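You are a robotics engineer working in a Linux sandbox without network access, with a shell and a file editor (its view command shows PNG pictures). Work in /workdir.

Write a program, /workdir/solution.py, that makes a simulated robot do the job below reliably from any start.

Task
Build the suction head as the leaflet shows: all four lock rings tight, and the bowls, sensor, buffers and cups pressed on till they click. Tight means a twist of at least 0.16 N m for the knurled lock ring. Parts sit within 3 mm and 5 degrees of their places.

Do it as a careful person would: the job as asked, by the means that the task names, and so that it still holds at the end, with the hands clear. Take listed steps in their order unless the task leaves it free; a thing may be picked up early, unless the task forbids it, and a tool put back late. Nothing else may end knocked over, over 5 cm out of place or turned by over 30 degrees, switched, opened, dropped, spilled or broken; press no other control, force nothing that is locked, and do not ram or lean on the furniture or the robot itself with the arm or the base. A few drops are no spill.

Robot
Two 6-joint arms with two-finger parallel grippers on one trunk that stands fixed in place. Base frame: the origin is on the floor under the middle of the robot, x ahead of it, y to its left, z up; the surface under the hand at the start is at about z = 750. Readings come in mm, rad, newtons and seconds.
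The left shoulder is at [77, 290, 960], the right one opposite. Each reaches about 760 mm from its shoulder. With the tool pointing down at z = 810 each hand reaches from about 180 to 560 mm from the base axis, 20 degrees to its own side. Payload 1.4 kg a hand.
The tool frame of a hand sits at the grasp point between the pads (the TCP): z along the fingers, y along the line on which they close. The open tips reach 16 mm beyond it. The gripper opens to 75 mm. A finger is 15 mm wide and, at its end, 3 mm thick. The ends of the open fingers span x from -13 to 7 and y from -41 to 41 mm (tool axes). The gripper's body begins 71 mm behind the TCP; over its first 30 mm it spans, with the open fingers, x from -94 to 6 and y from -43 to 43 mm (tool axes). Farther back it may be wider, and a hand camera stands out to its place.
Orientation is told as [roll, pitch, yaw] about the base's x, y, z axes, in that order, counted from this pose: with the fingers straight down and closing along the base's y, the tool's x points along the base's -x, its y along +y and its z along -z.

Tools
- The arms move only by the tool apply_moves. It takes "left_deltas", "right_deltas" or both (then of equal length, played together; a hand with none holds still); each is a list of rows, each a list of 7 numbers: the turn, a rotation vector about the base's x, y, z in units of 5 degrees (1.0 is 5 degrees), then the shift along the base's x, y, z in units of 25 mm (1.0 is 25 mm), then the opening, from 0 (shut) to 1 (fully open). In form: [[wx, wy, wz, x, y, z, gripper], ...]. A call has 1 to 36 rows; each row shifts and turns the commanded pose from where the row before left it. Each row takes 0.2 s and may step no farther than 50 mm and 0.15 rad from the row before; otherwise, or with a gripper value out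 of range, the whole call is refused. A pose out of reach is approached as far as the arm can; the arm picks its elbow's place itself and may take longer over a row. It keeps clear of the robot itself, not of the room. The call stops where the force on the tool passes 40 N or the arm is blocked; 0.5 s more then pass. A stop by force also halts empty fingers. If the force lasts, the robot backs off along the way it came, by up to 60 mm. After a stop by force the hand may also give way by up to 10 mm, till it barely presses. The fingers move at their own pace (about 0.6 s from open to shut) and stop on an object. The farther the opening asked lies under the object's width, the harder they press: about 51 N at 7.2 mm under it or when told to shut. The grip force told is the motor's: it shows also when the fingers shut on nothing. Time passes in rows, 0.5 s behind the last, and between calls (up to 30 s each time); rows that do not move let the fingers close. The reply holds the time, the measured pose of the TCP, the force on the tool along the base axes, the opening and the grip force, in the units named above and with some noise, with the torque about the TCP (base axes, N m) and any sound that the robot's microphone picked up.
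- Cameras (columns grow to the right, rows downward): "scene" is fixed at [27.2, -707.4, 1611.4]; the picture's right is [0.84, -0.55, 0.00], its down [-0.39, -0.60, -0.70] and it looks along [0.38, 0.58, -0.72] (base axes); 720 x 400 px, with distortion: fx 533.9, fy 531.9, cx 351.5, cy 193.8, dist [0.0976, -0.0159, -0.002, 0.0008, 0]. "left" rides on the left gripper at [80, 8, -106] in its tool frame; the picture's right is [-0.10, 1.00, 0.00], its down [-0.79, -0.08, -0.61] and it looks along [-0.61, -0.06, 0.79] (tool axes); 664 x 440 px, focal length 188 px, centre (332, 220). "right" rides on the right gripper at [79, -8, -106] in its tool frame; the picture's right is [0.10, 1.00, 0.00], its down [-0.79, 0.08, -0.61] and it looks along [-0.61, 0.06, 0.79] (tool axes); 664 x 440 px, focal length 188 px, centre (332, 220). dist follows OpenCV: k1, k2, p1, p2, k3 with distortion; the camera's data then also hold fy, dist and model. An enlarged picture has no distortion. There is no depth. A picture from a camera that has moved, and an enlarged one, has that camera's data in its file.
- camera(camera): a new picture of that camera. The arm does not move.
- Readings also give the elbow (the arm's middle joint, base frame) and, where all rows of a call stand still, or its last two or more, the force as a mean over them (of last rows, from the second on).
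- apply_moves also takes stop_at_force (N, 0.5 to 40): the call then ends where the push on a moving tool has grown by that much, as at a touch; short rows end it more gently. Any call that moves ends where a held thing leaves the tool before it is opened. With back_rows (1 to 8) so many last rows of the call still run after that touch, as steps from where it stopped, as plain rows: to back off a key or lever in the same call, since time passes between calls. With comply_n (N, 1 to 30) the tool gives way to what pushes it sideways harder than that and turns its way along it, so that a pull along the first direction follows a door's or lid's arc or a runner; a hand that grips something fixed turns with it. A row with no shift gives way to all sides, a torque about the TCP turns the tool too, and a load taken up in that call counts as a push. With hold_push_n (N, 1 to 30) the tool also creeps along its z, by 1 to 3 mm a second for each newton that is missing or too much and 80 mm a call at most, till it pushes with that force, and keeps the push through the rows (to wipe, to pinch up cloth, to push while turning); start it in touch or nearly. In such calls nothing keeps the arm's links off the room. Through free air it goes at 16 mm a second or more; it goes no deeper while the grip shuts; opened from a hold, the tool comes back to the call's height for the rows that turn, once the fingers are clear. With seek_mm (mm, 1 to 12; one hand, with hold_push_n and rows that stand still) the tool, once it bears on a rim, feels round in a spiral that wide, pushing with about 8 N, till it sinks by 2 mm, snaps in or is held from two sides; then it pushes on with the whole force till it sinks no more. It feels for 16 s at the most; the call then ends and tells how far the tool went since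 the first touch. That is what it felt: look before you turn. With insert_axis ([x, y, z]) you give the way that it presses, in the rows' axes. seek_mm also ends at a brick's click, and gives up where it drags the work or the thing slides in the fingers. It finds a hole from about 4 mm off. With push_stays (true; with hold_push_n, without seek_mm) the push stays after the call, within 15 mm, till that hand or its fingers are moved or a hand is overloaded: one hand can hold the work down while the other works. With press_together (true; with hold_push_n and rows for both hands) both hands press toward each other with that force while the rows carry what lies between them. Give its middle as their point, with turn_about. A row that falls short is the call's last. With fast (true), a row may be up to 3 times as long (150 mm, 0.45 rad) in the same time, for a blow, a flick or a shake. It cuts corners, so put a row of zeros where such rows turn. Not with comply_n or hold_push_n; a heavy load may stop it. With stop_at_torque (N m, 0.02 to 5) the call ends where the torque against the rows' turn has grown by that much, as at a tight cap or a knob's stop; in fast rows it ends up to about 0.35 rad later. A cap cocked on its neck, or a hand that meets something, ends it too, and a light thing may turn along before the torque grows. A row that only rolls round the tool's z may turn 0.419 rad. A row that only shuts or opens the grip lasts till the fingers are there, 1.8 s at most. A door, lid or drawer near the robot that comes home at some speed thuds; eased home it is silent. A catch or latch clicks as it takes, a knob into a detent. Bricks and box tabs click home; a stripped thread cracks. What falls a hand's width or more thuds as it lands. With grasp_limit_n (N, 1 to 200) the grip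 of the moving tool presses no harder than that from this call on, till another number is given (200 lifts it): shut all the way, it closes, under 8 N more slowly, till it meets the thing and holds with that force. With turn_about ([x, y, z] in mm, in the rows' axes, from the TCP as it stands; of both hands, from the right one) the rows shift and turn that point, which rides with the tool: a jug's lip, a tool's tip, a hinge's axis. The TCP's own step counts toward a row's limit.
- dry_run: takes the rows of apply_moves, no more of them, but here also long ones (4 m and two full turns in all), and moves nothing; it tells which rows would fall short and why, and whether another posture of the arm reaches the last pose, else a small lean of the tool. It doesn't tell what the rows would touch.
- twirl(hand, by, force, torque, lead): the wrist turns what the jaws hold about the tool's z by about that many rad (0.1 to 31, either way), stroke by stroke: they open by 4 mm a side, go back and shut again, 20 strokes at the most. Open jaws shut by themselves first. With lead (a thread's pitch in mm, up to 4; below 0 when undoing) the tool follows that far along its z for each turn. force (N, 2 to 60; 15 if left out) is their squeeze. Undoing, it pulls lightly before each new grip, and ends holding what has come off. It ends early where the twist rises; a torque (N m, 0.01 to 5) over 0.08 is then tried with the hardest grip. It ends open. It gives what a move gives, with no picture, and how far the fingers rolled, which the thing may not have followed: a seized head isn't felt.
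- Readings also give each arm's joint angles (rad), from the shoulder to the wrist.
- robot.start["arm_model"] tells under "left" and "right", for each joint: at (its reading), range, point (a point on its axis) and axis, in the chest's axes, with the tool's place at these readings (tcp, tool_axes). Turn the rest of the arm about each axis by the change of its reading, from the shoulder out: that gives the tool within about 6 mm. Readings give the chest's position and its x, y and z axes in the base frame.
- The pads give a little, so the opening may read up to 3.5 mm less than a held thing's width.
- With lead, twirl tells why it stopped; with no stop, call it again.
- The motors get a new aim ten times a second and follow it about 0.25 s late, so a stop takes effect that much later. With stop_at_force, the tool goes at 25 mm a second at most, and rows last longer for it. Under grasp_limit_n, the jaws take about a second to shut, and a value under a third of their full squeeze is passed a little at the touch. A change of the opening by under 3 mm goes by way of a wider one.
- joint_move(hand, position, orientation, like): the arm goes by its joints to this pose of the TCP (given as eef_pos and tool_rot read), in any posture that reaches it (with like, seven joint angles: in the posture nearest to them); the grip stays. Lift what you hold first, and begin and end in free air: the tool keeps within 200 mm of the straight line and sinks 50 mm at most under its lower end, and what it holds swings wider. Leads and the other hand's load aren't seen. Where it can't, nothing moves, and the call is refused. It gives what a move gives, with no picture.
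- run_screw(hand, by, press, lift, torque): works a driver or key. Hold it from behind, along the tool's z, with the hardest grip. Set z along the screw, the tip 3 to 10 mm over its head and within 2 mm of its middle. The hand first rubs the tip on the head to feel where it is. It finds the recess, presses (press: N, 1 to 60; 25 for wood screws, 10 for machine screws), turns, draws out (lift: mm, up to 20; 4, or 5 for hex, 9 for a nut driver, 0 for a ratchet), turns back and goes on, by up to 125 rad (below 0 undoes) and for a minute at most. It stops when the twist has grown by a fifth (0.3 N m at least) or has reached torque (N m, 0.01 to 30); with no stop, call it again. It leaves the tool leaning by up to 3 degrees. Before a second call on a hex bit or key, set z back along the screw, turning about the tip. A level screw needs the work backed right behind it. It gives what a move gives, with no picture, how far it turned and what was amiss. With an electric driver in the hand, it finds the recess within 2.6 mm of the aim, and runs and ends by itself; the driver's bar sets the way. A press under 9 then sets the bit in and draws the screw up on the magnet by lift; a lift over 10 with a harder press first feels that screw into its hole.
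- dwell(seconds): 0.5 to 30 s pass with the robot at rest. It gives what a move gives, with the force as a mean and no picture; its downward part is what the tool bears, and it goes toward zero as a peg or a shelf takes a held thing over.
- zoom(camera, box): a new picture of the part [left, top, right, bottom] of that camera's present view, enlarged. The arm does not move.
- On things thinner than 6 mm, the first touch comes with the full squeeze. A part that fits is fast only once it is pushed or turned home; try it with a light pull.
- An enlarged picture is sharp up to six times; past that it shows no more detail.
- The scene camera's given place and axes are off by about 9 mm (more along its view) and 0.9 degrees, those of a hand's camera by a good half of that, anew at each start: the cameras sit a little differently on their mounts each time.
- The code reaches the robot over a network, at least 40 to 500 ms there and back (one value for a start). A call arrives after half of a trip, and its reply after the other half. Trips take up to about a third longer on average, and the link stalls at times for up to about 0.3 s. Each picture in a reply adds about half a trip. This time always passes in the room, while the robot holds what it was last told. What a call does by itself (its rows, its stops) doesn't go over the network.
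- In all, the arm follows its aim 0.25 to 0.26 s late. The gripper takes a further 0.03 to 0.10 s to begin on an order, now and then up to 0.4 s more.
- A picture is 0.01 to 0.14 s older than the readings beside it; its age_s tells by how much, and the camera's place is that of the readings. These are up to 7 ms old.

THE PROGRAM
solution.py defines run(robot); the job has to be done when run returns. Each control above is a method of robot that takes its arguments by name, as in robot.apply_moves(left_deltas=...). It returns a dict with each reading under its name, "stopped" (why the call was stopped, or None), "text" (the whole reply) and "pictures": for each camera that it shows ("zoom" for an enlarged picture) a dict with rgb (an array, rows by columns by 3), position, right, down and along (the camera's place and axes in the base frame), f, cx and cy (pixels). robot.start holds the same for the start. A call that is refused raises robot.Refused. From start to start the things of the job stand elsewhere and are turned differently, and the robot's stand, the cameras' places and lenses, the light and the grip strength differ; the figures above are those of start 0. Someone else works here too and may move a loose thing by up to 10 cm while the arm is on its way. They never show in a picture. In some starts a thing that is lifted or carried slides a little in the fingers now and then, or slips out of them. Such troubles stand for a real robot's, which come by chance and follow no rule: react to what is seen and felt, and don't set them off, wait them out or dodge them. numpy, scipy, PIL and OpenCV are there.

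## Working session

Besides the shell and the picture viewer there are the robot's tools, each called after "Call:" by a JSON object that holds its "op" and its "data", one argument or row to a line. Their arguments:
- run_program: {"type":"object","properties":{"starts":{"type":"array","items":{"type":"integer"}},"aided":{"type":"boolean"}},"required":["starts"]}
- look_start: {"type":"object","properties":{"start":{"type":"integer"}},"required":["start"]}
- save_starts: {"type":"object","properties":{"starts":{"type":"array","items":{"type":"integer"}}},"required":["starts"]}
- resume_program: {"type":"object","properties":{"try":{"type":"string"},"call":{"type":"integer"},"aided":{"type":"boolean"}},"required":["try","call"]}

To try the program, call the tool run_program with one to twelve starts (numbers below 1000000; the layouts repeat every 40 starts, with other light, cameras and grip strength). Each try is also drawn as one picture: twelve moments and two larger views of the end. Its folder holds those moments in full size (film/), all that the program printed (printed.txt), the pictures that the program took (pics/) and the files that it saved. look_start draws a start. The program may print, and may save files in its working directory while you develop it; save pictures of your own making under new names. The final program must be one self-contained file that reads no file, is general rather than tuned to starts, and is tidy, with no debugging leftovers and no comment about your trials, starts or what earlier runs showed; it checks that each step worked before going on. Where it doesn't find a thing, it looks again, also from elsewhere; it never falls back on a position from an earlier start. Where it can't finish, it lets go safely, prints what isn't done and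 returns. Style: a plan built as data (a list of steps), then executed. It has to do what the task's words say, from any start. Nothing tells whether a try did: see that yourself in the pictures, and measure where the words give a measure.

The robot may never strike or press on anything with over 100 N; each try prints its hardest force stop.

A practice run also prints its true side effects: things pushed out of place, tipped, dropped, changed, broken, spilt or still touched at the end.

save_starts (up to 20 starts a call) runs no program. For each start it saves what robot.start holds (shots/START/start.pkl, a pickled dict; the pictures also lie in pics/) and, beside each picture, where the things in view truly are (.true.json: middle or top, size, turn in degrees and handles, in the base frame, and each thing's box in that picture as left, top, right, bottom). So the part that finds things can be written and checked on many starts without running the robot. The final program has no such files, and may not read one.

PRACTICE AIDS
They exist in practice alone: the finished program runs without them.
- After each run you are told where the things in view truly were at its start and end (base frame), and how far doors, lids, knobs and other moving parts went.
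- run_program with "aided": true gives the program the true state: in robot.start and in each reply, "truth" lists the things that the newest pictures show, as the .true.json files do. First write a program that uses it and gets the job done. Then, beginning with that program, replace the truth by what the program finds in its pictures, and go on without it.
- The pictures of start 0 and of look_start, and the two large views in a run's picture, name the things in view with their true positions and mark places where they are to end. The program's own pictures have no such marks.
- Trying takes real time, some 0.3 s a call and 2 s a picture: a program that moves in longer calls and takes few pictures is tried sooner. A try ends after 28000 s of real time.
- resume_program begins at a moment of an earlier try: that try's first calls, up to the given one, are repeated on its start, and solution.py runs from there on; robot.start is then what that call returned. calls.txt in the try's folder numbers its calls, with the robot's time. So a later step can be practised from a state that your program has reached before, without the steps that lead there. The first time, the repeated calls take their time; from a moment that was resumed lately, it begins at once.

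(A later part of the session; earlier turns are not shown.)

View /workdir/tmp/a.png

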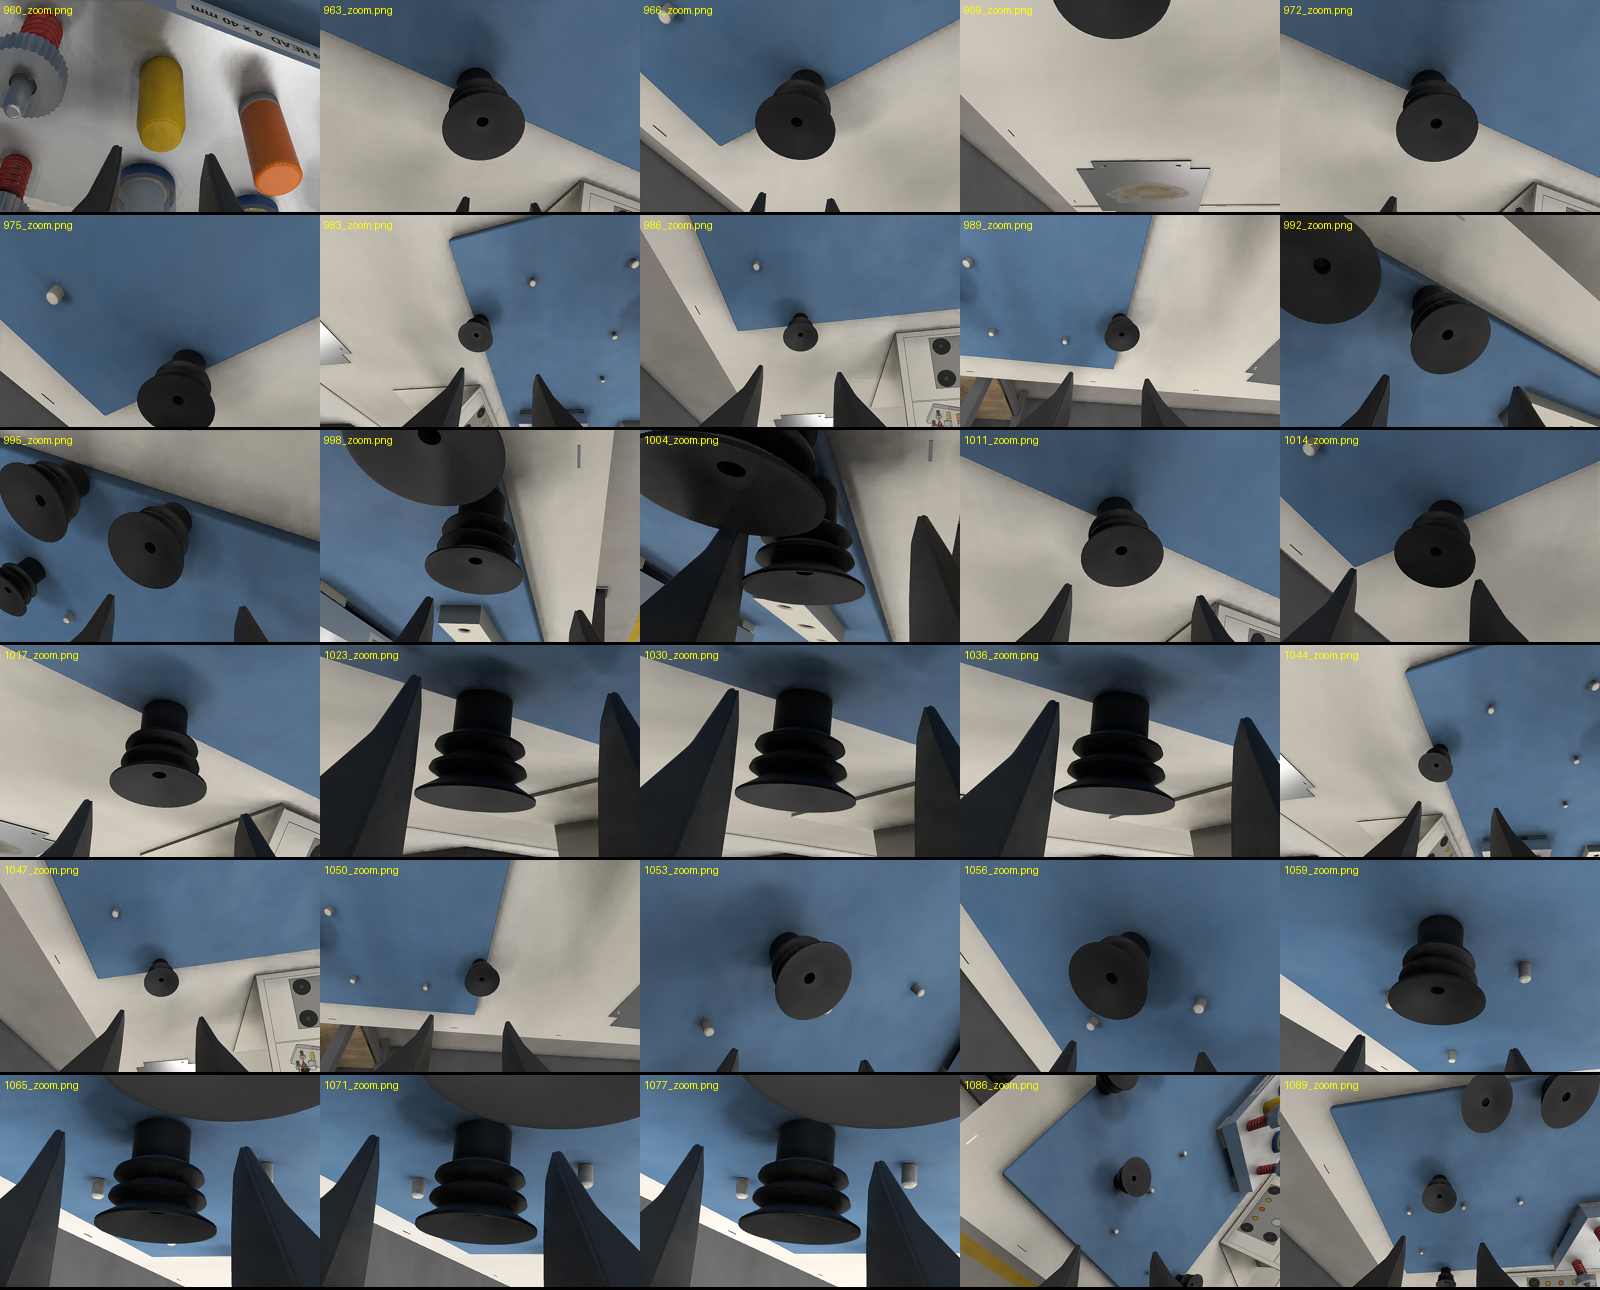

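```bash
cd /workdir && sed -n 1900,2281p solution.py
```

```text
def check_hold(arm, view):
    """Measure anew how the held part sits in the fingers."""
    part, shape = arm.held, arm.held.shape
    if not arm.holding:
        raise Trouble(f"the {part.kind} has slipped from the fingers")
    tool = view.pose @ inverse(arm.calibration.mount)
    view.uncover(0 * view.bare)
    arm.hide_hand(view, 0)
    expected = tool @ arm.grasp
    frame = np.kron(np.eye(2), frame_toward(expected[:3, 2], tool[:3, 1]))
    frame[:3, 3:] = np.cross(frame[:3, :3].T, expected[:3, 3] - carry(tool, PADS[0])).T
    leans, lean = ((-9, -6, -3, 0, 3, 6, 9), 0.03) if part.kind == "cup" else ((0,), 0.012)
    slid = shape.slipped(view, expected, tool, leans)
    if slid is not None:
        expected = shape.fit([view], slid, frame @ np.diag([0.4, 3, 3, 0.02, lean, 0.005]) ** 2 @ frame.T,
                             depth={"spring": 8.0, "ring": 3.0}.get(part.kind, 1.0))
    part.pose = shape.fit([view], expected, frame @ np.diag([0.4, 0.5, 1.5, 0.015, lean, 0.012]) ** 2 @ frame.T)
    arm.grasp, arm.hold = inverse(tool) @ expected, inverse(tool) @ part.pose


def carry_over(bench, arm, pose, rise, height):
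    """Carry the held part to this height over a pose.  Gives that pose, turned as suits the arm."""
    part, poses = arm.held, spun(pose, 48)
    costs = posture_costs(arm, poses @ inverse(arm.hold), rise, GRIPS[part.kind][0] + 8, bench.solids(part), 1.0)
    if costs.min() == np.inf:
        raise Trouble(f"the {part.kind} cannot be brought to its place as it is held")
    pose = poses[np.argmin(costs)]
    arm.intent = pose @ inverse(arm.hold)
    bench.travel(arm, arm.calibration.joints(shifted(pose, height * Z) @ inverse(arm.hold)))
    bench.look(arm)
    return pose


def poise(bench, arm, pose, within):
    """Hold the part at a pose in free air, as exactly as that across the way down."""
    for attempt in range(4):
        held = carry(arm.pose @ arm.hold, arm.held.shape.hull)
        check_hold(arm, bench.look(arm, np.r_[held, [pose[:3, 3], [*pose[:2, 3], PLATE_Z]]], 22))
        miss = arm.load - pose[:3, 3]
        if attempt and np.hypot(*miss[:2]) < within * (0.7 + 0.3 * attempt):
            return
        arm.land(moved_with(arm.pose, arm.pose @ arm.hold, pose), 9 * Z, arm.hold[:3, 3], 0.8 * within)


def lower(arm, foot):
    """Lower the held part in short stages till its foot is at a point, or it is held up or pushed aside."""
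    while arm.load[2] > foot[2] + 1.5:
        before, stage = arm.load[2], min(arm.load[2] - foot[2], 14)
        arm.slide(-stage * Z)
        if before - arm.load[2] < 0.55 * stage or np.hypot(*(arm.load - foot)[:2]) > 4.5:
            return


def let_go(arm):
    """Open the fingers a little and lift them clear of the part."""
    arm.relax()
    part, arm.held = arm.held, None
    part.pose = arm.pose @ arm.hold
    arm.grip(arm.width + 10)
    tips = carry(arm.pose, finger_corners(arm.width, 1))[:, 2].min()
    arm.slide((part.hull[:, 2].max() + 5 - tips) * Z, 8.0)
    return part


def lay_down(bench, arm, pose):
    """Leave the held part on the mat."""
    pose = carry_over(bench, arm, pose, 40, 30)
    poise(bench, arm, shifted(pose, 8 * Z), 4.0)
    lower(arm, pose[:3, 3] - 2 * Z)
    let_go(arm)
    arm.rise(60)


def put_aside(bench, arm):
    """Leave the held part on a free spot of the mat, standing if it is held so that it can."""
    part, shape = arm.held, arm.held.shape
    axes = np.r_[[Z], shape.lying_axes(8), [-Z]]
    spots = free_spots(bench, part, arm.load)
    for axis in axes:
        for spot in spots:
            pose = shape.placed(shape.resting(spot[None, None], axis[None])[0, 0], axis)
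            tools = spun(pose, 48) @ inverse(arm.hold)
            if posture_costs(arm, tools, 40, arm.width + 10, bench.solids(part), 0.7).min() < np.inf:
                return lay_down(bench, arm, pose)
    raise Trouble(f"no spot to put the {part.kind} down")


def sweep_around(bench, ring):
    """The arm and the tool poses that make the longest clockwise stroke around a ring on its stem."""
    options = []
    for arm in bench.arms:
        for tilt in range(0, 51, 10):
            tools = spun(ring.pose, 48) @ inverse(hold_at(tilt, 10))
            able = np.tile(posture_costs(arm, shifted(tools, -10 * Z), 40, 36, bench.solids(ring)) < 4.5, 2)
            for first in np.flatnonzero(able[:48] & ~able[47:95]):
                count = np.argmin(able[first:])
                worth = min(count, 28) - tilt / 5 + 2 * (arm is bench.working)
                options += [(worth, arm, tools[(first + np.arange(count)) % 48])] if count > 6 else []
    if not options:
        raise Trouble("no hand can turn a ring")
    return max(options, key=lambda option: option[0])[1:]


def grip_ring(arm, tools):
    """Shut the fingers on a ring.  Gives the postures that turn it along the tool poses."""
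    arm.grip(0)
    if abs(arm.width - GRIPS["ring"][0] + 1.5) > 3:
        raise Trouble("the fingers did not shut on the ring")
    return [arm.calibration.joints(tool) for tool in shifted(tools, -2 * Z)]


def stroke(arm, tools, brisk):
    """Grip a ring, turn it along the tool poses, let it go and turn back.
    Gives how far the hand turned and whether the twist stopped it."""
    path = grip_ring(arm, tools)
    stopped = arm.follow(path[:0:-3 if brisk else -1][::-1], stop_at_torque=SNUG, fast=brisk)
    reached = np.argmax(np.einsum("nij,ij->n", tools[:, :3, :3], arm.pose[:3, :3]))
    arm.grip(36)
    arm.follow([arm.calibration.joints(tool) for tool in [*tools[:max(reached, 1):3][::-1], tools[0]]], fast=True)
    return reached * 2 * np.pi / 48, bool(stopped)


def cinch(arm, tools):
    """Twist a ring on in small steps, and let go while it bears the twist.  Gives that twist."""
    path = grip_ring(arm, tools[:6])
    for joints in np.linspace(path[0], path[-1], 20)[1:]:
        arm.follow([joints] * 3)
        twist = arm.reply[arm.hand + "_ft_torque"][2] - WRIST_FRICTION
        if twist > TIGHT:
            break
    arm.grip(36)
    arm.reset_command()
    arm.follow([arm.calibration.joints(tools[0])])
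    return twist
# ---------------------------------------------------------------- the job

@dataclass(eq=False)
class Step:
    """What to do with a kind of part at a site.  The heights are those of the part's foot over the plate:
    where it is clear of all that stands there, where it meets the lip that guides it, and where it ends.
    The action checks its own work: it gives what it has measured, or raises Trouble."""
    action: object
    kind: str
    site: tuple = ()
    clear: float = 0
    lip: float = 0
    seat: float = 0

    def __str__(self):
        return f"{self.action.__name__.replace('_', ' ')} the {self.kind}" + (f" at {self.site}" if self.site else "")

    def foot(self, height):
        return np.array([*self.site, PLATE_Z + height])


def look_over(bench, step):
    """See where the leaflet and the parts are."""
    bench.survey()
    if not bench.parts:
        raise Trouble(f"no part is to be seen on the {step.kind}")
    return f"{len(bench.parts)} parts seen"


def choose_part(bench, step):
    """The loose part that suits a step best, and the stop at its site.
    Searches ever farther and more eagerly if none is known, or only such as keep failing."""
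    begun = bench.part_at(step.kind, step.site)
    if not begun and all(part.failures > 2 for part in bench.loose(step.kind)):
        for part in bench.loose(step.kind):
            bench.forget(part)
    for swing, margin in ((40, 0), (-40, 60), (0, 140)):
        if not bench.loose(step.kind):
            bench.eager = margin > 100
            bench.survey(swing, margin)
    parts = bench.loose(step.kind)
    if not parts:
        bench.refuted.clear()
        raise Trouble(f"no loose {step.kind} is to be seen", weight=5)
    goal = Stop(bench, parts[0], pose_of(place=step.foot(step.seat)), step.clear - step.seat + 16, 4)

    def cost(part):
        direct = best_move(bench, part.kind, [Stop(bench, part, part.pose, picking=True)], goal).cost
        distance = np.linalg.norm(part.middle - goal.pose[:3, 3])
        return min(direct, 20) + 3 * (not part.plain) + 30 * part.failures + distance / 200

    return begun or min(parts, key=cost), goal


def fetch(bench, step):
    """Take up a part so that it can go to its site.  Gives the arm that holds it."""
    part, goal = choose_part(bench, step)
    part.failures += 1
    for _ in range(4):
        move = hover_over(bench, part, goal)
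        pick(bench, part, move)
        if move.end is goal:
            return move.arm
        lay_down(bench, move.arm, move.end.pose)
    raise Trouble(f"the {part.kind} does not come to stand as needed")


def enter(bench, arm, step, depth):
    """Lower the held part into its place, at least to this height.  Where it does not go in,
    it is tried nearer to the camera and farther, for that is the way in which a picture tells least."""
    pose = carry_over(bench, arm, pose_of(place=step.foot(step.seat)), step.clear - step.seat + 16,
                      step.clear - step.seat + 16)
    sight = unit((arm.pose @ arm.calibration.mount)[:3, 2] * [1, 1, 0])
    for offset in (0, 0, 1.8, -1.8, 3.6, -3.6):
        poise(bench, arm, pose_of(pose[:3, :3], step.foot(step.clear + 3) + offset * sight), 0.9)
        arm.snapped = False
        lower(arm, step.foot(step.seat - 1))
        if arm.load[2] < PLATE_Z + depth and np.hypot(*(arm.load[:2] - step.site)) < 4.5:
            return
        arm.slide((PLATE_Z + step.clear + 10 - arm.load[2]) * Z)
    raise Trouble(f"the {step.kind} does not go into its place")


def leave(arm, step):
    """Let the part go at its site, and lift the fingers over it."""
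    part = arm.held
    part.fitted = True
    let_go(arm)
    part.pose = pose_of(place=step.foot(step.seat))
    arm.slide((PLATE_Z + max(step.clear + 8, step.seat + part.shape.length + 14)
               - carry(arm.pose, finger_corners(arm.width, 1))[:, 2].min()) * Z, 12.0)


def seen_height(bench, step, part, within):
    """How high a part is seen at its site, or None.  Unless that is at its seat, it is looked at from other sides."""
    heights = [bench.height_of(bench.working, part, step.lip)]
    for swing in (40, -40):
        if heights[-1] is None or heights[-1] > step.seat + within:
            arm = bench.aim(part.middle, (160, 220, 300), leans=(45, 35, 55), swings=swing * np.array([1, 1.6, 0.4]))
            if arm:
                bench.look(arm)
                heights.append(bench.height_of(arm, part, step.lip))
    return next((height for height in heights[::-1] if height is not None), None)


def check_seat(bench, step):
    """See that a part sits at its site; if it does not, it counts as loose again."""
    part = bench.part_at(step.kind, step.site)
    height = seen_height(bench, step, part, 2.5)
    if height is None:
        bench.parts.remove(part)
        raise Trouble(f"the {part.kind} is not at its place", part.middle)
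    if height > step.seat + 3:
        part.pose, part.fitted, part.plain = pose_of(place=step.foot(height)), False, True
        raise Trouble(f"the {part.kind} does not sit in its place")
    return f"seen {abs(height - step.seat):.1f} mm from its seat"


def is_set(bench, step):
    part = bench.part_at(step.kind, step.site)
    return part is not None and part.fitted


def slip_on(bench, step):
    """Set a part over its post."""
    if not is_set(bench, step):
        arm = fetch(bench, step)
        enter(bench, arm, step, max(step.seat + 5, step.lip - 24))
        leave(arm, step)
    return check_seat(bench, step)


def press_on(bench, step):
    """Set a part in its place and press it till it clicks."""
    if not is_set(bench, step):
        arm = fetch(bench, step)
        enter(bench, arm, step, step.lip - 3)
        for force in (10, 17, 24):
            if not arm.snapped:
                upright = pose_of(place=[*step.site, arm.load[2]])
                arm.push(moved_with(arm.pose, arm.pose @ arm.hold, upright),
                         max(arm.load[2] - PLATE_Z - step.seat, 0), force)
        if not arm.snapped:
            raise Trouble(f"the {step.kind} does not click")
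        leave(arm, step)
    return "clicked, " + check_seat(bench, step)


def tighten(bench, step):
    """Screw a ring down in strokes, till it bears the twist that makes it tight."""
    ring = bench.part_at(step.kind, step.site)
    arm, tools = sweep_around(bench, ring)
    arm.opening, top = 36, ring.pose[2, 3]
    bench.travel(arm, arm.raised(arm.calibration.joints(tools[0]), tools[0, 2, 3] + 35))
    bench.look(arm)
    arm.land(shifted(tools[0], 16 * Z), 9 * Z, PADS[0], 1.2)
    arm.descend(tools[0][2, 3])
    for _ in range(int(9 * 48 / (len(tools) - 1))):
        left, sunk = ring.pose[2, 3] - PLATE_Z - step.seat, shifted(tools, (ring.pose[2, 3] - top) * Z)
        turned, stopped = stroke(arm, sunk, left > PITCH * (0.6 + len(tools) / 48))
        ring.pose = shifted(ring.pose, -min(PITCH * turned / (2 * np.pi), left) * Z)
        twist = cinch(arm, sunk) if stopped else 0
        if twist > TIGHT:
            break
    arm.slide(24 * Z)
    ring.pose = pose_of(place=step.foot(step.seat))
    height = seen_height(bench, step, ring, 1.5)
    if height is not None and height > step.seat + 1.5:
        ring.pose = pose_of(place=step.foot(height))
        raise Trouble("the ring is not screwed down")
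    if twist <= TIGHT:
        raise Trouble("the ring is not tight")
    return f"bears a twist of {twist:.2f} N m"


PLAN = [
    Step(look_over, "bench"),
    *(Step(slip_on, "spring", stem, 56, 56, 0) for stem in STEMS),
    *(step for stem in STEMS for step in (Step(slip_on, "ring", stem, 56, 56, 34),
                                          Step(tighten, "ring", stem, 56, 34, 26.5))),
    *(Step(slip_on, "filter", seat, 20, 20, 7) for seat in SEATS),
    *(Step(press_on, "bowl", seat, 31, 7, 0) for seat in SEATS),
    Step(press_on, "sensor", SENSOR_HOLE, 0, 0, -14),
    *(Step(press_on, "buffer", hole, 0, 0, -14) for hole in BUFFER_HOLES),
    *(Step(press_on, "cup", stem, 56, 56, 43) for stem in STEMS),
]


def free_hand(bench):
    """Get the working hand empty and clear of everything.  Gives where a part fell from it, if one did."""
    arm, fell = bench.working, None
    arm.grip(arm.opening)
    arm.relax()
    if arm.held and not arm.holding:
        bench.parts.remove(arm.held)
        fell, arm.held = arm.load, None
    if not arm.held and arm.opening < 1:
        arm.grip(arm.width + 10)
    arm.slide(30 * arm.way_up(arm.pose))
    arm.rise(PLATE_Z + STEM_HEIGHT + 8)
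    if arm.held:
        put_aside(bench, arm)
    return fell


def carry_out(robot, bench, step):
    """Do a step, and after a mishap sort things out and do it anew.  Tells if it is done."""
    trouble, tries = None, 16
    while tries > 0:
        try:
            if trouble:
                fell = free_hand(bench)
                place = getattr(trouble, "place", None) if fell is None else fell
                if place is not None:
                    bench.look_around(place)
            finding = step.action(bench, step)
            print(f"done: {step}: {finding}")
            bench.eager = False
            for arm in bench.arms:
                arm.intent, arm.spoilt = None, []
            return True
        except (Trouble, ValueError, robot.Refused) as mishap:
            print(f"{step}: {mishap}")
            trouble, arm, tries = mishap, bench.working, tries - getattr(mishap, "weight", 1)
            arm.intent, arm.spoilt = None, arm.spoilt + [arm.intent] * (arm.intent is not None)
    return False


def finish(robot, bench):
    """Let go of whatever is held, and take both hands away."""
    for tidy in (free_hand, lambda bench: bench.park(bench.working)):
        for _ in range(2):
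            try:
                tidy(bench)
                break
            except (Trouble, ValueError, robot.Refused) as mishap:
                print(f"clearing the hands: {mishap}")


def run(robot):
    bench, todo = Bench(robot), list(PLAN)
    while todo and carry_out(robot, bench, todo[0]):
        todo.pop(0)
    finish(robot, bench)
    for step in todo:
        print(f"not done: {step}")
```

```bash
cd /workdir && grep -n "^class \|^def \|    def " solution.py | awk -F: '{printf "%s:%s | ", $1, $2}' | sed 's/  */ /g' | cut -c1-9000
```

```text
22:class Trouble(Exception) | 26: def __init__(self, reason, place=None, weight=1) | 33:def turn(vector) | 37:def turn_vector(matrix) | 41:def unit(v) | 45:def angle_between(a, b) | 49:def pose_of(rotation=np.eye(3), place=(0, 0, 0)) | 56:def inverse(pose) | 61:def carry(pose, points) | 67:def shifted(pose, shift) | 71:def nudged(pose, step) | 76:def step_between(start, end) | 80:def frame_along(axis) | 85:def frame_toward(axis, toward) | 91:def level(azimuth) | 96:def camera_pose(shot) | 130:def ground_height(points) | 139:def on_open_mat(point, margin=16) | 143:def finger_corners(opening, side) | 152:class View | 155: def __init__(self, shot, pose) | 165: def image(self) | 169: def eye(self) | 172: def project(self, points, pose=None) | 179: def rays(self, pixels) | 183: def on_level(self, pixels, z) | 187: def sample(self, image, pixels, outside=0) | 193: def within(self, pixels) | 196: def shows(self, pixels) | 200: def hide(self, points, grow, pose=None) | 210: def hide_box(self, box, frame) | 217: def uncover(self, hidden) | 223: def scale_at(self, point) | 227: def maps(self, point) | 231: def level(self, shrink) | 236: def normals(self, points, tangents) | 242: def edge_score(self, guesses, tangents, shrink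) | 249: def edges(self, points, tangents, reach, image=None) | 279:def ramp(values, zero, one) | 283:def colour_map(rgb, colour) | 299:class Maps | 302: def __init__(self, view, shrink) | 327: def cover(self, hidden) | 332: def colour(self, name) | 342: def cells(self, pixels) | 350:def line_points(start, end, count, margin=0.06) | 356:def arc_points(centre, radius, count, middle=0.0, half=np.pi) | 361:def joined(pieces) | 365:def robust_solve(slopes, offsets, weights, scale, prior, gap) | 375:def crosses_box(points, eye, box) | 382:def box_outline(box, eye, spacing, rims=True) | 399:def post_outline(foot, radius, low, high, eye) | 407:def fixture_outline(eye) | 423:def finger_outline(opening) | 431:def blueness(rgb) | 437:def mat_evidence(rgb) | 445:def mat_pattern(spacing) | 457:def find_mat(shots) | 479:def search_pose(view, spread, score, rounds) | 492: def project(points) | 502:def align_by_blue(view, spread) | 507: def score(project, number) | 514:def align_by_edges(view, spread, points, tangents) | 521: def score(project, number) | 528:def align_to_outline(view, expected, spread, reaches, outline=fixture_outline) | 550:class Shape | 560: def __init__(self, colour, profile, creases, lying=90, bare=-1) | 573: def placed(self, centres, axes) | 577: def hides(self, points, eye) | 585: def outline(self, eye, spacing) | 601: def sketch(self, slant, distance) | 618: def score(self, views, centres, axes) | 654: def lying_axes(self, count) | 657: def resting_score(self, views, centres, axes) | 663: def search(self, views, pose, spread, rests=False, rounds=5) | 679: def slipped(self, view, pose, tool, leans) | 694: def resting(self, centres, axes) | 700: def fit(self, views, pose, spread, expected=None, depth=5.0) | 728: def picture_of(self, view, pose) | 754:class Chain |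 760: def __init__(self, start, hand) | 776: def forward(self, joints) | 789: def solve(self, poses) | 812: def torques(self, tool, points, axes) | 822:class Calibration | 835: def __init__(self, chain, mount, base) | 848: def base(self) | 854: def stand(self) | 861: def mount(self) | 864: def errors(self, joints, sides) | 868: def fade(self, joints) | 871: def tool(self, joints, sides) | 876: def joints(self, pose, sides=0) | 884: def rough_tool(self, joints) | 887: def rough_joints(self, poses) | 890: def camera(self, joints, sides) | 907: def learn(self, slopes, noise, step, information) | 916: def find_fingers(self, view, opening) | 927: def locate(self, view, joints, sides) | 965:class Solid | 968: def __init__(self, pose, half, cylinder=False) | 973: def box(cls, corners, frame=np.eye(4)) | 978: def rod(cls, foot, axis, radius, length) | 983: def corners(self) | 987: def distance(self, points) | 995:def clearance(solids, centres, radii, enough=30.0) | 1009:def fixture_solids() | 1015:def post_solids() | 1024:def hand_balls(opening) | 1044:class Part | 1052: def shape(self) | 1056: def middle(self) | 1060: def axis(self) | 1064: def hull(self) | 1068: def solid(self) | 1071: def hide_in(self, views) | 1075: def score(self, views) | 1078: def overlaps(self, other) | 1082:def views_of(views, point, most=4) | 1089:def busy_patches(views, low, high, leaflet) | 1118:def best_guess(views, shape, patch, axes, steps) | 1127:def all_axes(count) | 1133:def find_parts(views, wanted, known, refuted, leaflet, area, eager) | 1171:def leaflet_solid(views=()) | 1189:class Arm | 1197: def __init__(self, robot, hand, mat) | 1216: def take(self, reply) | 1230: def pose(self) | 1234: def load(self) | 1239: def holding(self) | 1243: def foot(self) | 1248: def ease(self, joints) | 1253: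 def clearance(self, joints, solids, opening=None, enough=30.0) | 1270: def way_up(self, tools) | 1279: def raised(self, joints, height) | 1287: def sampled(self, waypoints, spacing) | 1297: def ways_to(self, goal) | 1310: def route(self, goal, solids) | 1324: def behind_deck(self, points, eye, room=0) | 1331: def send(self, commands, **options) | 1353: def follow(self, path, learn=False, **options) | 1372: def travel(self, goal, solids) | 1387: def land(self, pose, start, point, within=0.7, tries=4) | 1404: def line(self, shift, step) | 1411: def slide(self, shift, step=6.0) | 1414: def descend(self, height, way=Z) | 1420: def rise(self, height) | 1430: def grip(self, opening, **options) | 1436: def push(self, start, depth, force) | 1446: def relax(self) | 1450: def reset_command(self) | 1462: def postures_to_see(self, eye, target) | 1471: def picture(self, points=None, margin=0.0) | 1488: def hide_hand(self, view, depth=-100) | 1494: def find_fingers(self) | 1504:class Bench | 1509: def __init__(self, robot) | 1519: def solids(self, without=None) | 1522: def airspace(self, arm) | 1526: def park(self, arm) | 1531: def travel(self, arm, goal) | 1540: def look(self, arm, points=None, margin=0.0) | 1554: def viewpoint(self, arm, target, distance, leans=(15, 25, 35, 45, 55, 65), swings=(0, 25, -25), room=28) | 1568: def aim(self, target, distances, arm=None, **ways) | 1582: def overviews(self, sights, **ways) | 1593: def survey(self, swing=0, margin=0) | 1604: def look_around(self, place) | 1610: def take_stock(self, views, area, strays) | 1626: def forget(self, part) | 1631: def part_at(self, kind, site) | 1636: def loose(self, kind=None) | 1639: def unmask(self, part, views) | 1651: def confirm(self, arm, part, margin) | 1665: def inspect(self, part) | 1690: def height_of(self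, arm, part, highest) | 1708:def hold_at(tilt, height, pad=PADS[0]) | 1716:def holds_of(kind) | 1724:def posture_costs(arm, tools, rise, opening, solids, slack=0.0, picking=False) | 1748:def spun(pose, count) | 1754:class Stop | 1757: def __init__(self, bench, part, pose, rise=60, room=7, slack=0.0, picking=False) | 1766:class Move | 1776:def best_move(bench, kind, starts, end) | 1784:def free_spots(bench, part, toward) | 1797:def plan_move(bench, part, goal) | 1834:def moved_with(tool, before, after) | 1841:def hover_over(bench, part, goal) | 1857:def pick(bench, part, move) | 1888:def way_out(bench, arm, way) | 1902:def check_hold(arm, view) | 1922:def carry_over(bench, arm, pose, rise, height) | 1935:def poise(bench, arm, pose, within) | 1946:def lower(arm, foot) | 1955:def let_go(arm) | 1966:def lay_down(bench, arm, pose) | 1975:def put_aside(bench, arm) | 1989:def sweep_around(bench, ring) | 2005:def grip_ring(arm, tools) | 2013:def stroke(arm, tools, brisk) | 2024:def cinch(arm, tools) | 2039:class Step | 2050: def __str__(self) | 2053: def foot(self, height) | 2057:def look_over(bench, step) | 2065:def choose_part(bench, step) | 2082: def cost(part) | 2090:def fetch(bench, step) | 2103:def enter(bench, arm, step, depth) | 2119:def leave(arm, step) | 2129:def seen_height(bench, step, part, within) | 2141:def check_seat(bench, step) | 2154:def is_set(bench, step) | 2159:def slip_on(bench, step) | 2168:def press_on(bench, step) | 2184:def tighten(bench, step) | 2224:def free_hand(bench) | 2241:def carry_out(robot, bench, step) | 2264:def finish(robot, bench) | 2275:def run(robot) | 
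```

Call:
{"op": "run_program", "data": {
  "starts": [30,31,32,33,34,35,36,37,38,39]
}}

```text
start 30: the program ran to its end; ended at 1586 s after 897 calls; force stops 0; side effects: none; picture: runs/030_start30/film.png
truly, at the start (base frame, mm): coil spring middle [441.0, 241.0, 763.0], turned 49.0 degrees; coil spring middle [288.0, -37.0, 775.0], turned 169.0 degrees; coil spring middle [270.0, 122.0, 775.0], turned 160.0 degrees; coil spring middle [341.0, -79.0, 775.0], turned -100.0 degrees; air filter middle [293.0, -94.0, 774.0], turned -152.0 degrees; air filter middle [356.0, -44.0, 774.0], turned 124.0 degrees; knurled lock ring middle [369.0, 262.0, 757.0], turned -4.0 degrees; suction cup middle [251.0, -216.0, 780.0], turned -179.0 degrees; knurled lock ring middle [249.0, 169.0, 769.0], turned -133.0 degrees; suction cup middle [283.0, -457.0, 780.0], turned -152.0 degrees; knurled lock ring middle [232.0, -137.0, 760.0], turned 113.0 degrees; suction cup middle [396.0, -496.0, 780.0], turned -2.0 degrees; knurled lock ring middle [319.0, 130.0, 769.0], turned 3.0 degrees; suction cup middle [555.0, -542.0, 768.0], turned -68.0 degrees; filter bowl middle [315.0, -360.0, 780.0], turned 103.0 degrees; buffer peg middle [438.0, -11.0, 790.0], turned -127.0 degrees
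truly, at the end (base frame, mm): coil spring middle [407.0, -290.0, 807.0], turned 14.0 degrees; coil spring middle [483.0, -290.0, 807.0], turned 119.0 degrees; coil spring middle [407.0, -100.0, 807.0], turned 131.0 degrees; coil spring middle [483.0, -100.0, 807.0], turned -137.0 degrees; air filter middle [475.0, -164.0, 813.0], turned 145.0 degrees; air filter middle [474.0, -226.0, 813.0], turned 12.0 degrees; knurled lock ring middle [407.0, -100.0, 828.0], turned -41.0 degrees; suction cup middle [407.0, -100.0, 855.0], turned -178.0 degrees; knurled lock ring middle [483.0, -290.0, 828.0], turned 152.0 degrees; suction cup middle [483.0, -290.0, 855.0], turned -115.0 degrees; knurled lock ring middle [407.0, -290.0, 828.0], turned 161.0 degrees; suction cup middle [483.0, -100.0, 855.0], turned 50.0 degrees; knurled lock ring middle [483.0, -100.0, 828.0], turned -34.0 degrees; suction cup middle [407.0, -290.0, 855.0], turned -38.0 degrees; filter bowl middle [475.0, -226.0, 813.0], turned 125.0 degrees; buffer peg middle [411.0, -149.0, 808.0], turned -165.0 degrees
done: look over the bench: 19 parts seen
done: slip on the spring at (38.0, 95.0): seen 1.3 mm from its seat
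done: slip on the spring at (38.0, -95.0): seen 0.6 mm from its seat
done: slip on the spring at (-38.0, 95.0): seen 0.5 mm from its seat
done: slip on the spring at (-38.0, -95.0): seen 0.2 mm from its seat
done: slip on the ring at (38.0, 95.0): seen 0.3 mm from its seat
done: tighten the ring at (38.0, 95.0): bears a twist of 0.42 N m
done: slip on the ring at (38.0, -95.0): seen 0.4 mm from its seat
done: tighten the ring at (38.0, -95.0): bears a twist of 0.32 N m
done: slip on the ring at (-38.0, 95.0): seen 0.3 mm from its seat
done: tighten the ring at (-38.0, 95.0): bears a twist of 0.42 N m
done: slip on the ring at (-38.0, -95.0): seen 0.0 mm from its seat
done: tighten the ring at (-38.0, -95.0): bears a twist of 0.41 N m
done: slip on the filter at (30.0, 31.0): seen 0.8 mm from its seat
done: slip on the filter at (30.0, -31.0): seen 0.8 mm from its seat
done: press on the bowl at (30.0, 31.0): clicked, seen 0.0 mm from its seat
done: press on the bowl at (30.0, -31.0): clicked, seen 0.4 mm from its seat
done: press on the sensor at (-34.0, 0.0): clicked, seen 0.1 mm from its seat
done: press on the buffer at (-34.0, 46.0): clicked, seen 0.0 mm from its seat
done: press on the buffer at (-34.0, -46.0): clicked, seen 0.3 mm from its seat
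done: press on the cup at (38.0, 95.0): clicked, seen 0.2 mm from its seat
done: press on the cup at (38.0, -95.0): clicked, seen 0.5 mm from its seat
done: press on the cup at (-38.0, 95.0): clicked, seen 0.5 mm from its seat
done: press on the cup at (-38.0, -95.0): clicked, seen 0.2 mm from its seat

start 31: the program ran to its end; ended at 1459 s after 893 calls; force stops 0; side effects: none; picture: runs/030_start31/film.png
truly, at the start (base frame, mm): coil spring middle [294.0, -129.0, 775.0], turned 116.0 degrees; coil spring middle [243.0, 67.0, 775.0], turned 125.0 degrees; coil spring middle [216.0, 101.0, 775.0], turned 17.0 degrees; coil spring middle [284.0, 388.0, 763.0], turned 173.0 degrees; air filter middle [304.0, 31.0, 774.0], turned 72.0 degrees; air filter middle [303.0, 224.0, 774.0], turned 180.0 degrees; knurled lock ring middle [332.0, 377.0, 757.0], turned -77.0 degrees; suction cup middle [213.0, 3.0, 780.0], turned 139.0 degrees; knurled lock ring middle [215.0, 343.0, 769.0], turned 122.0 degrees; suction cup middle [230.0, -162.0, 780.0], turned -133.0 degrees; knurled lock ring middle [196.0, 246.0, 769.0], turned -135.0 degrees; suction cup middle [286.0, -404.0, 780.0], turned -116.0 degrees; knurled lock ring middle [205.0, 153.0, 769.0], turned 112.0 degrees; suction cup middle [463.0, -355.0, 780.0], turned 80.0 degrees; filter bowl middle [333.0, -341.0, 780.0], turned -25.0 degrees; buffer peg middle [351.0, 163.0, 790.0], turned -117.0 degrees
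truly, at the end (base frame, mm): coil spring middle [432.0, -140.0, 807.0], turned 47.0 degrees; coil spring middle [433.0, 49.0, 807.0], turned 91.0 degrees; coil spring middle [357.0, 51.0, 807.0], turned -61.0 degrees; coil spring middle [357.0, -139.0, 807.0], turned 53.0 degrees; air filter middle [425.0, -76.0, 813.0], turned -18.0 degrees; air filter middle [426.0, -14.0, 813.0], turned 152.0 degrees; knurled lock ring middle [433.0, 50.0, 828.0], turned 170.0 degrees; suction cup middle [357.0, 50.0, 855.0], turned 26.0 degrees; knurled lock ring middle [357.0, 50.0, 828.0], turned 61.0 degrees; suction cup middle [433.0, -140.0, 855.0], turned -140.0 degrees; knurled lock ring middle [357.0, -140.0, 828.0], turned 68.0 degrees; suction cup middle [357.0, -140.0, 855.0], turned -57.0 degrees; knurled lock ring middle [433.0, -140.0, 828.0], turned -106.0 degrees; suction cup middle [433.0, 50.0, 855.0], turned 140.0 degrees; filter bowl middle [425.0, -76.0, 813.0], turned 19.0 degrees; buffer peg middle [361.0, 1.0, 808.0], turned -162.0 degrees
done: look over the bench: 19 parts seen
done: slip on the spring at (38.0, 95.0): seen 0.5 mm from its seat
done: slip on the spring at (38.0, -95.0): seen 0.9 mm from its seat
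done: slip on the spring at (-38.0, 95.0): seen 1.0 mm from its seat
done: slip on the spring at (-38.0, -95.0): seen 0.8 mm from its seat
done: slip on the ring at (38.0, 95.0): seen 0.2 mm from its seat
done: tighten the ring at (38.0, 95.0): bears a twist of 0.33 N m
done: slip on the ring at (38.0, -95.0): seen 0.0 mm from its seat
done: tighten the ring at (38.0, -95.0): bears a twist of 0.56 N m
done: slip on the ring at (-38.0, 95.0): seen 0.2 mm from its seat
done: tighten the ring at (-38.0, 95.0): bears a twist of 0.49 N m
done: slip on the ring at (-38.0, -95.0): seen 0.6 mm from its seat
done: tighten the ring at (-38.0, -95.0): bears a twist of 0.35 N m
done: slip on the filter at (30.0, 31.0): seen 0.1 mm from its seat
done: slip on the filter at (30.0, -31.0): seen 0.4 mm from its seat
done: press on the bowl at (30.0, 31.0): clicked, seen 0.1 mm from its seat
done: press on the bowl at (30.0, -31.0): clicked, seen 0.2 mm from its seat
done: press on the sensor at (-34.0, 0.0): clicked, seen 1.1 mm from its seat
done: press on the buffer at (-34.0, 46.0): clicked, seen 0.2 mm from its seat
done: press on the buffer at (-34.0, -46.0): clicked, seen 0.7 mm from its seat
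done: press on the cup at (38.0, 95.0): clicked, seen 0.3 mm from its seat
done: press on the cup at (38.0, -95.0): clicked, seen 0.1 mm from its seat
done: press on the cup at (-38.0, 95.0): clicked, seen 0.4 mm from its seat
done: press on the cup at (-38.0, -95.0): clicked, seen 0.8 mm from its seat

start 32: the program ran to its end; ended at 1695 s after 1049 calls; force stops 0; side effects: none; picture: runs/030_start32/film.png
truly, at the start (base frame, mm): coil spring middle [255.0, 51.0, 775.0], turned 15.0 degrees; coil spring middle [229.0, 118.0, 763.0], turned 92.0 degrees; coil spring middle [344.0, 338.0, 763.0], turned -172.0 degrees; coil spring middle [263.0, 5.0, 775.0], turned -152.0 degrees; air filter middle [349.0, -51.0, 774.0], turned -39.0 degrees; air filter middle [222.0, 189.0, 759.0], turned -90.0 degrees; knurled lock ring middle [246.0, 268.0, 769.0], turned -56.0 degrees; suction cup middle [246.0, -342.0, 780.0], turned 138.0 degrees; knurled lock ring middle [298.0, 226.0, 769.0], turned 25.0 degrees; suction cup middle [399.0, -353.0, 780.0], turned 126.0 degrees; knurled lock ring middle [327.0, 68.0, 769.0], turned 167.0 degrees; suction cup middle [386.0, -285.0, 780.0], turned 179.0 degrees; knurled lock ring middle [428.0, 282.0, 769.0], turned -25.0 degrees; suction cup middle [558.0, -438.0, 768.0], turned -54.0 degrees; filter bowl middle [485.0, -280.0, 780.0], turned 158.0 degrees; buffer peg middle [247.0, 84.0, 790.0], turned 174.0 degrees
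truly, at the end (base frame, mm): coil spring middle [483.0, -190.0, 807.0], turned -57.0 degrees; coil spring middle [406.0, -190.0, 807.0], turned 18.0 degrees; coil spring middle [407.0, 1.0, 807.0], turned 130.0 degrees; air filter middle [475.0, -64.0, 813.0], turned -2.0 degrees; air filter middle [475.0, -126.0, 813.0], turned -16.0 degrees; knurled lock ring middle [407.0, 0.0, 828.0], turned -41.0 degrees; suction cup middle [407.0, 0.0, 855.0], turned 169.0 degrees; knurled lock ring middle [483.0, -190.0, 828.0], turned -4.0 degrees; suction cup middle [483.0, -190.0, 855.0], turned 156.0 degrees; knurled lock ring middle [407.0, -190.0, 828.0], turned 103.0 degrees; suction cup middle [483.0, 0.0, 855.0], turned -144.0 degrees; knurled lock ring middle [483.0, 0.0, 828.0], turned -48.0 degrees; suction cup middle [407.0, -190.0, 855.0], turned -24.0 degrees; filter bowl middle [475.0, -64.0, 813.0], turned -172.0 degrees; buffer peg middle [411.0, -141.0, 808.0], turned 129.0 degrees; filter bowl middle [475.0, -126.0, 813.0], turned -112.0 degrees
done: look over the bench: 19 parts seen
done: slip on the spring at (38.0, 95.0): seen 1.1 mm from its seat
done: slip on the spring at (38.0, -95.0): seen 0.7 mm from its seat
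done: slip on the spring at (-38.0, 95.0): seen 1.3 mm from its seat
done: slip on the spring at (-38.0, -95.0): seen 0.1 mm from its seat
slip on the ring at (38.0, 95.0): the ring is not between the fingers
done: slip on the ring at (38.0, 95.0): seen 0.4 mm from its seat
done: tighten the ring at (38.0, 95.0): bears a twist of 0.50 N m
done: slip on the ring at (38.0, -95.0): seen 0.0 mm from its seat
done: tighten the ring at (38.0, -95.0): bears a twist of 0.32 N m
done: slip on the ring at (-38.0, 95.0): seen 0.2 mm from its seat
done: tighten the ring at (-38.0, 95.0): bears a twist of 0.42 N m
slip on the ring at (-38.0, -95.0): the ring is gone from its place
done: slip on the ring at (-38.0, -95.0): seen 0.1 mm from its seat
done: tighten the ring at (-38.0, -95.0): bears a twist of 0.43 N m
done: slip on the filter at (30.0, 31.0): seen 0.5 mm from its seat
done: slip on the filter at (30.0, -31.0): seen 0.0 mm from its seat
done: press on the bowl at (30.0, 31.0): clicked, seen 0.5 mm from its seat
done: press on the bowl at (30.0, -31.0): clicked, seen 0.0 mm from its seat
done: press on the sensor at (-34.0, 0.0): clicked, seen 0.3 mm from its seat
done: press on the buffer at (-34.0, 46.0): clicked, seen 0.0 mm from its seat
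done: press on the buffer at (-34.0, -46.0): clicked, seen 0.1 mm from its seat
done: press on the cup at (38.0, 95.0): clicked, seen 0.5 mm from its seat
done: press on the cup at (38.0, -95.0): clicked, seen 0.1 mm from its seat
done: press on the cup at (-38.0, 95.0): clicked, seen 0.5 mm from its seat
done: press on the cup at (-38.0, -95.0): clicked, seen 0.3 mm from its seat

start 33: the program ran to its end; ended at 2709 s after 1800 calls; force stops 14, the hardest at 40 N; side effects: none; picture: runs/030_start33/film.png
truly, at the start (base frame, mm): coil spring middle [518.0, 76.0, 775.0], turned -96.0 degrees; coil spring middle [426.0, 48.0, 775.0], turned -170.0 degrees; coil spring middle [354.0, 206.0, 775.0], turned -77.0 degrees; coil spring middle [507.0, 216.0, 775.0], turned -134.0 degrees; air filter middle [434.0, -103.0, 774.0], turned 121.0 degrees; air filter middle [410.0, 265.0, 774.0], turned 162.0 degrees; knurled lock ring middle [556.0, 316.0, 760.0], turned 2.0 degrees; suction cup middle [372.0, 18.0, 780.0], turned 173.0 degrees; knurled lock ring middle [379.0, 164.0, 769.0], turned 166.0 degrees; suction cup middle [370.0, -212.0, 780.0], turned 107.0 degrees; knurled lock ring middle [502.0, 318.0, 760.0], turned -60.0 degrees; suction cup middle [376.0, -428.0, 780.0], turned 135.0 degrees; knurled lock ring middle [550.0, 212.0, 769.0], turned 161.0 degrees; suction cup middle [662.0, -468.0, 765.0], turned 112.0 degrees; filter bowl middle [683.0, -349.0, 766.0], turned -93.0 degrees; buffer peg middle [492.0, -354.0, 790.0], turned -136.0 degrees
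truly, at the end (base frame, mm): coil spring middle [583.0, -1.0, 807.0], turned -67.0 degrees; coil spring middle [583.0, -191.0, 807.0], turned 160.0 degrees; coil spring middle [506.0, -190.0, 807.0], turned -121.0 degrees; coil spring middle [507.0, 0.0, 807.0], turned -146.0 degrees; air filter middle [574.0, -127.0, 813.0], turned 140.0 degrees; air filter middle [574.0, -64.0, 813.0], turned 127.0 degrees; knurled lock ring middle [506.0, -190.0, 828.0], turned -119.0 degrees; suction cup middle [372.0, 18.0, 780.0], turned 173.0 degrees; knurled lock ring middle [583.0, 0.0, 828.0], turned 135.0 degrees; suction cup middle [370.0, -212.0, 780.0], turned 107.0 degrees; knurled lock ring middle [507.0, 0.0, 828.0], turned -180.0 degrees; suction cup middle [376.0, -428.0, 780.0], turned 135.0 degrees; knurled lock ring middle [582.0, -190.0, 828.0], turned 179.0 degrees; suction cup middle [662.0, -468.0, 765.0], turned 112.0 degrees; filter bowl middle [575.0, -126.0, 813.0], turned -59.0 degrees; buffer peg middle [469.0, -356.0, 771.0], turned 126.0 degrees
force on the tool passed its limit at 40 N (the readings are from after the stop); the commanded pose is now the measured one
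press on the bowl at (30.0, -31.0): the arm was stopped in row 2 (right hand): the force on the tool passed its limit at 40 N (the readings are from after the stop); the commanded pose is now the measured one
press on the bowl at (30.0, -31.0): the arm was stopped in row 2 (right hand): the force on the tool passed its limit at 40 N (the readings are from after the stop); the commanded pose is now the measured one
press on the bowl at (30.0, -31.0): the fingers do not get around the bowl
press on the bowl at (30.0, -31.0): the fingers do not get around the bowl
press on the bowl at (30.0, -31.0): the fingers do not get around the bowl
press on the bowl at (30.0, -31.0): the fingers do not get around the bowl
done: press on the bowl at (30.0, -31.0): clicked, seen 0.4 mm from its seat
done: press on the sensor at (-34.0, 0.0): clicked, seen 0.5 mm from its seat
done: press on the buffer at (-34.0, 46.0): clicked, seen 0.6 mm from its seat
press on the buffer at (-34.0, -46.0): the fingers do not get around the buffer
press on the buffer at (-34.0, -46.0): the fingers do not get around the buffer
press on the buffer at (-34.0, -46.0): the fingers do not get around the buffer
press on the buffer at (-34.0, -46.0): the arm was stopped in row 3 (right hand): the force on the tool passed its limit at 40 N (the readings are from after the stop); the commanded pose is now the measured one
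press on the buffer at (-34.0, -46.0): the arm was stopped in row 1 (right hand): the force on the tool passed its limit at 40 N (the readings are from after the stop); the commanded pose is now the measured one
press on the buffer at (-34.0, -46.0): the fingers do not get around the buffer
press on the buffer at (-34.0, -46.0): the buffer is not between the fingers
press on the buffer at (-34.0, -46.0): the buffer is not between the fingers
press on the buffer at (-34.0, -46.0): the buffer is not between the fingers
press on the buffer at (-34.0, -46.0): no loose buffer is to be seen
press on the buffer at (-34.0, -46.0): the buffer is not between the fingers
press on the buffer at (-34.0, -46.0): the buffer is not between the fingers
not done: press on the buffer at (-34.0, -46.0)
not done: press on the cup at (38.0, 95.0)
not done: press on the cup at (38.0, -95.0)
not done: press on the cup at (-38.0, 95.0)
not done: press on the cup at (-38.0, -95.0)

start 34: the program ran to its end; ended at 1227 s after 725 calls; force stops 18, the hardest at 40 N; side effects: none; picture: runs/030_start34/film.png
truly, at the start (base frame, mm): coil spring middle [323.0, 234.0, 757.0], turned 90.0 degrees; coil spring middle [436.0, 74.0, 775.0], turned 39.0 degrees; coil spring middle [426.0, 155.0, 775.0], turned 66.0 degrees; coil spring middle [539.0, 77.0, 775.0], turned -36.0 degrees; air filter middle [412.0, 349.0, 762.0], turned -162.0 degrees; air filter middle [328.0, -36.0, 759.0], turned -90.0 degrees; knurled lock ring middle [541.0, 287.0, 769.0], turned 172.0 degrees; suction cup middle [408.0, -378.0, 780.0], turned -86.0 degrees; knurled lock ring middle [452.0, -24.0, 769.0], turned -45.0 degrees; suction cup middle [357.0, -148.0, 780.0], turned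 7.0 degrees; knurled lock ring middle [360.0, 82.0, 769.0], turned 92.0 degrees; suction cup middle [495.0, -439.0, 780.0], turned 58.0 degrees; knurled lock ring middle [549.0, 235.0, 769.0], turned 179.0 degrees; suction cup middle [560.0, -262.0, 780.0], turned -143.0 degrees; filter bowl middle [410.0, -189.0, 780.0], turned -3.0 degrees; buffer peg middle [406.0, 229.0, 790.0], turned -68.0 degrees
truly, at the end (base frame, mm): coil spring middle [506.0, -190.0, 807.0], turned 38.0 degrees; coil spring middle [507.0, 0.0, 807.0], turned 41.0 degrees; air filter middle [412.0, 349.0, 762.0], turned -162.0 degrees; air filter middle [328.0, -36.0, 759.0], turned -90.0 degrees; knurled lock ring middle [541.0, 287.0, 769.0], turned 172.0 degrees; suction cup middle [408.0, -378.0, 780.0], turned -86.0 degrees; knurled lock ring middle [583.0, 0.0, 828.0], turned -15.0 degrees; suction cup middle [357.0, -148.0, 780.0], turned 7.0 degrees; knurled lock ring middle [583.0, -190.0, 828.0], turned -12.0 degrees; suction cup middle [495.0, -439.0, 780.0], turned 58.0 degrees; knurled lock ring middle [549.0, 235.0, 769.0], turned 179.0 degrees; suction cup middle [560.0, -262.0, 780.0], turned -143.0 degrees; filter bowl middle [410.0, -189.0, 780.0], turned -3.0 degrees; buffer peg middle [406.0, 229.0, 790.0], turned -68.0 degrees; filter bowl middle [631.0, -378.0, 780.0], turned 12.0 degrees; buffer peg middle [464.0, -286.0, 790.0], turned 44.0 degrees
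8.0, 95.0): the arm was stopped in row 2 (left hand): the force on the tool passed its limit at 40 N (the readings are from after the stop); the commanded pose is now the measured one
slip on the ring at (-38.0, 95.0): the arm was stopped in row 2 (left hand): the force on the tool passed its limit at 40 N (the readings are from after the stop); the commanded pose is now the measured one
slip on the ring at (-38.0, 95.0): the arm was stopped in row 2 (left hand): the force on the tool passed its limit at 40 N (the readings are from after the stop); the commanded pose is now the measured one
slip on the ring at (-38.0, 95.0): the arm was stopped in row 2 (left hand): the force on the tool passed its limit at 40 N (the readings are from after the stop); the commanded pose is now the measured one
slip on the ring at (-38.0, 95.0): the arm was stopped in row 3 (left hand): the force on the tool passed its limit at 40 N (the readings are from after the stop); the commanded pose is now the measured one
slip on the ring at (-38.0, 95.0): the arm was stopped in row 2 (left hand): the force on the tool passed its limit at 40 N (the readings are from after the stop); the commanded pose is now the measured one
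slip on the ring at (-38.0, 95.0): the arm was stopped in row 2 (left hand): the force on the tool passed its limit at 40 N (the readings are from after the stop); the commanded pose is now the measured one
slip on the ring at (-38.0, 95.0): the arm was stopped in row 2 (left hand): the force on the tool passed its limit at 40 N (the readings are from after the stop); the commanded pose is now the measured one
clearing the hands: the arm was stopped in row 2 (left hand): the force on the tool passed its limit at 40 N (the readings are from after the stop); the commanded pose is now the measured one
not done: slip on the ring at (-38.0, 95.0)
not done: tighten the ring at (-38.0, 95.0)
not done: slip on the ring at (-38.0, -95.0)
not done: tighten the ring at (-38.0, -95.0)
not done: slip on the filter at (30.0, 31.0)
not done: slip on the filter at (30.0, -31.0)
not done: press on the bowl at (30.0, 31.0)
not done: press on the bowl at (30.0, -31.0)
not done: press on the sensor at (-34.0, 0.0)
not done: press on the buffer at (-34.0, 46.0)
not done: press on the buffer at (-34.0, -46.0)
not done: press on the cup at (38.0, 95.0)
not done: press on the cup at (38.0, -95.0)
not done: press on the cup at (-38.0, 95.0)
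not done: press on the cup at (-38.0, -95.0)

start 35: the program ran to its end; ended at 2297 s after 1586 calls; force stops 0; side effects: none; picture: runs/030_start35/film.png
truly, at the start (base frame, mm): coil spring middle [446.0, 235.0, 775.0], turned -106.0 degrees; coil spring middle [323.0, 188.0, 775.0], turned -116.0 degrees; coil spring middle [393.0, -109.0, 775.0], turned -80.0 degrees; coil spring middle [379.0, 274.0, 763.0], turned -71.0 degrees; air filter middle [494.0, 280.0, 762.0], turned 94.0 degrees; air filter middle [279.0, 201.0, 762.0], turned 25.0 degrees; knurled lock ring middle [356.0, 13.0, 769.0], turned 160.0 degrees; suction cup middle [498.0, -408.0, 780.0], turned 78.0 degrees; knurled lock ring middle [285.0, 18.0, 760.0], turned -29.0 degrees; suction cup middle [421.0, -454.0, 780.0], turned -44.0 degrees; knurled lock ring middle [277.0, -54.0, 757.0], turned -154.0 degrees; suction cup middle [277.0, -415.0, 765.0], turned 80.0 degrees; knurled lock ring middle [402.0, -59.0, 769.0], turned 46.0 degrees; suction cup middle [549.0, -509.0, 780.0], turned -122.0 degrees; filter bowl middle [382.0, -202.0, 780.0], turned 78.0 degrees; buffer peg middle [471.0, 202.0, 790.0], turned 93.0 degrees
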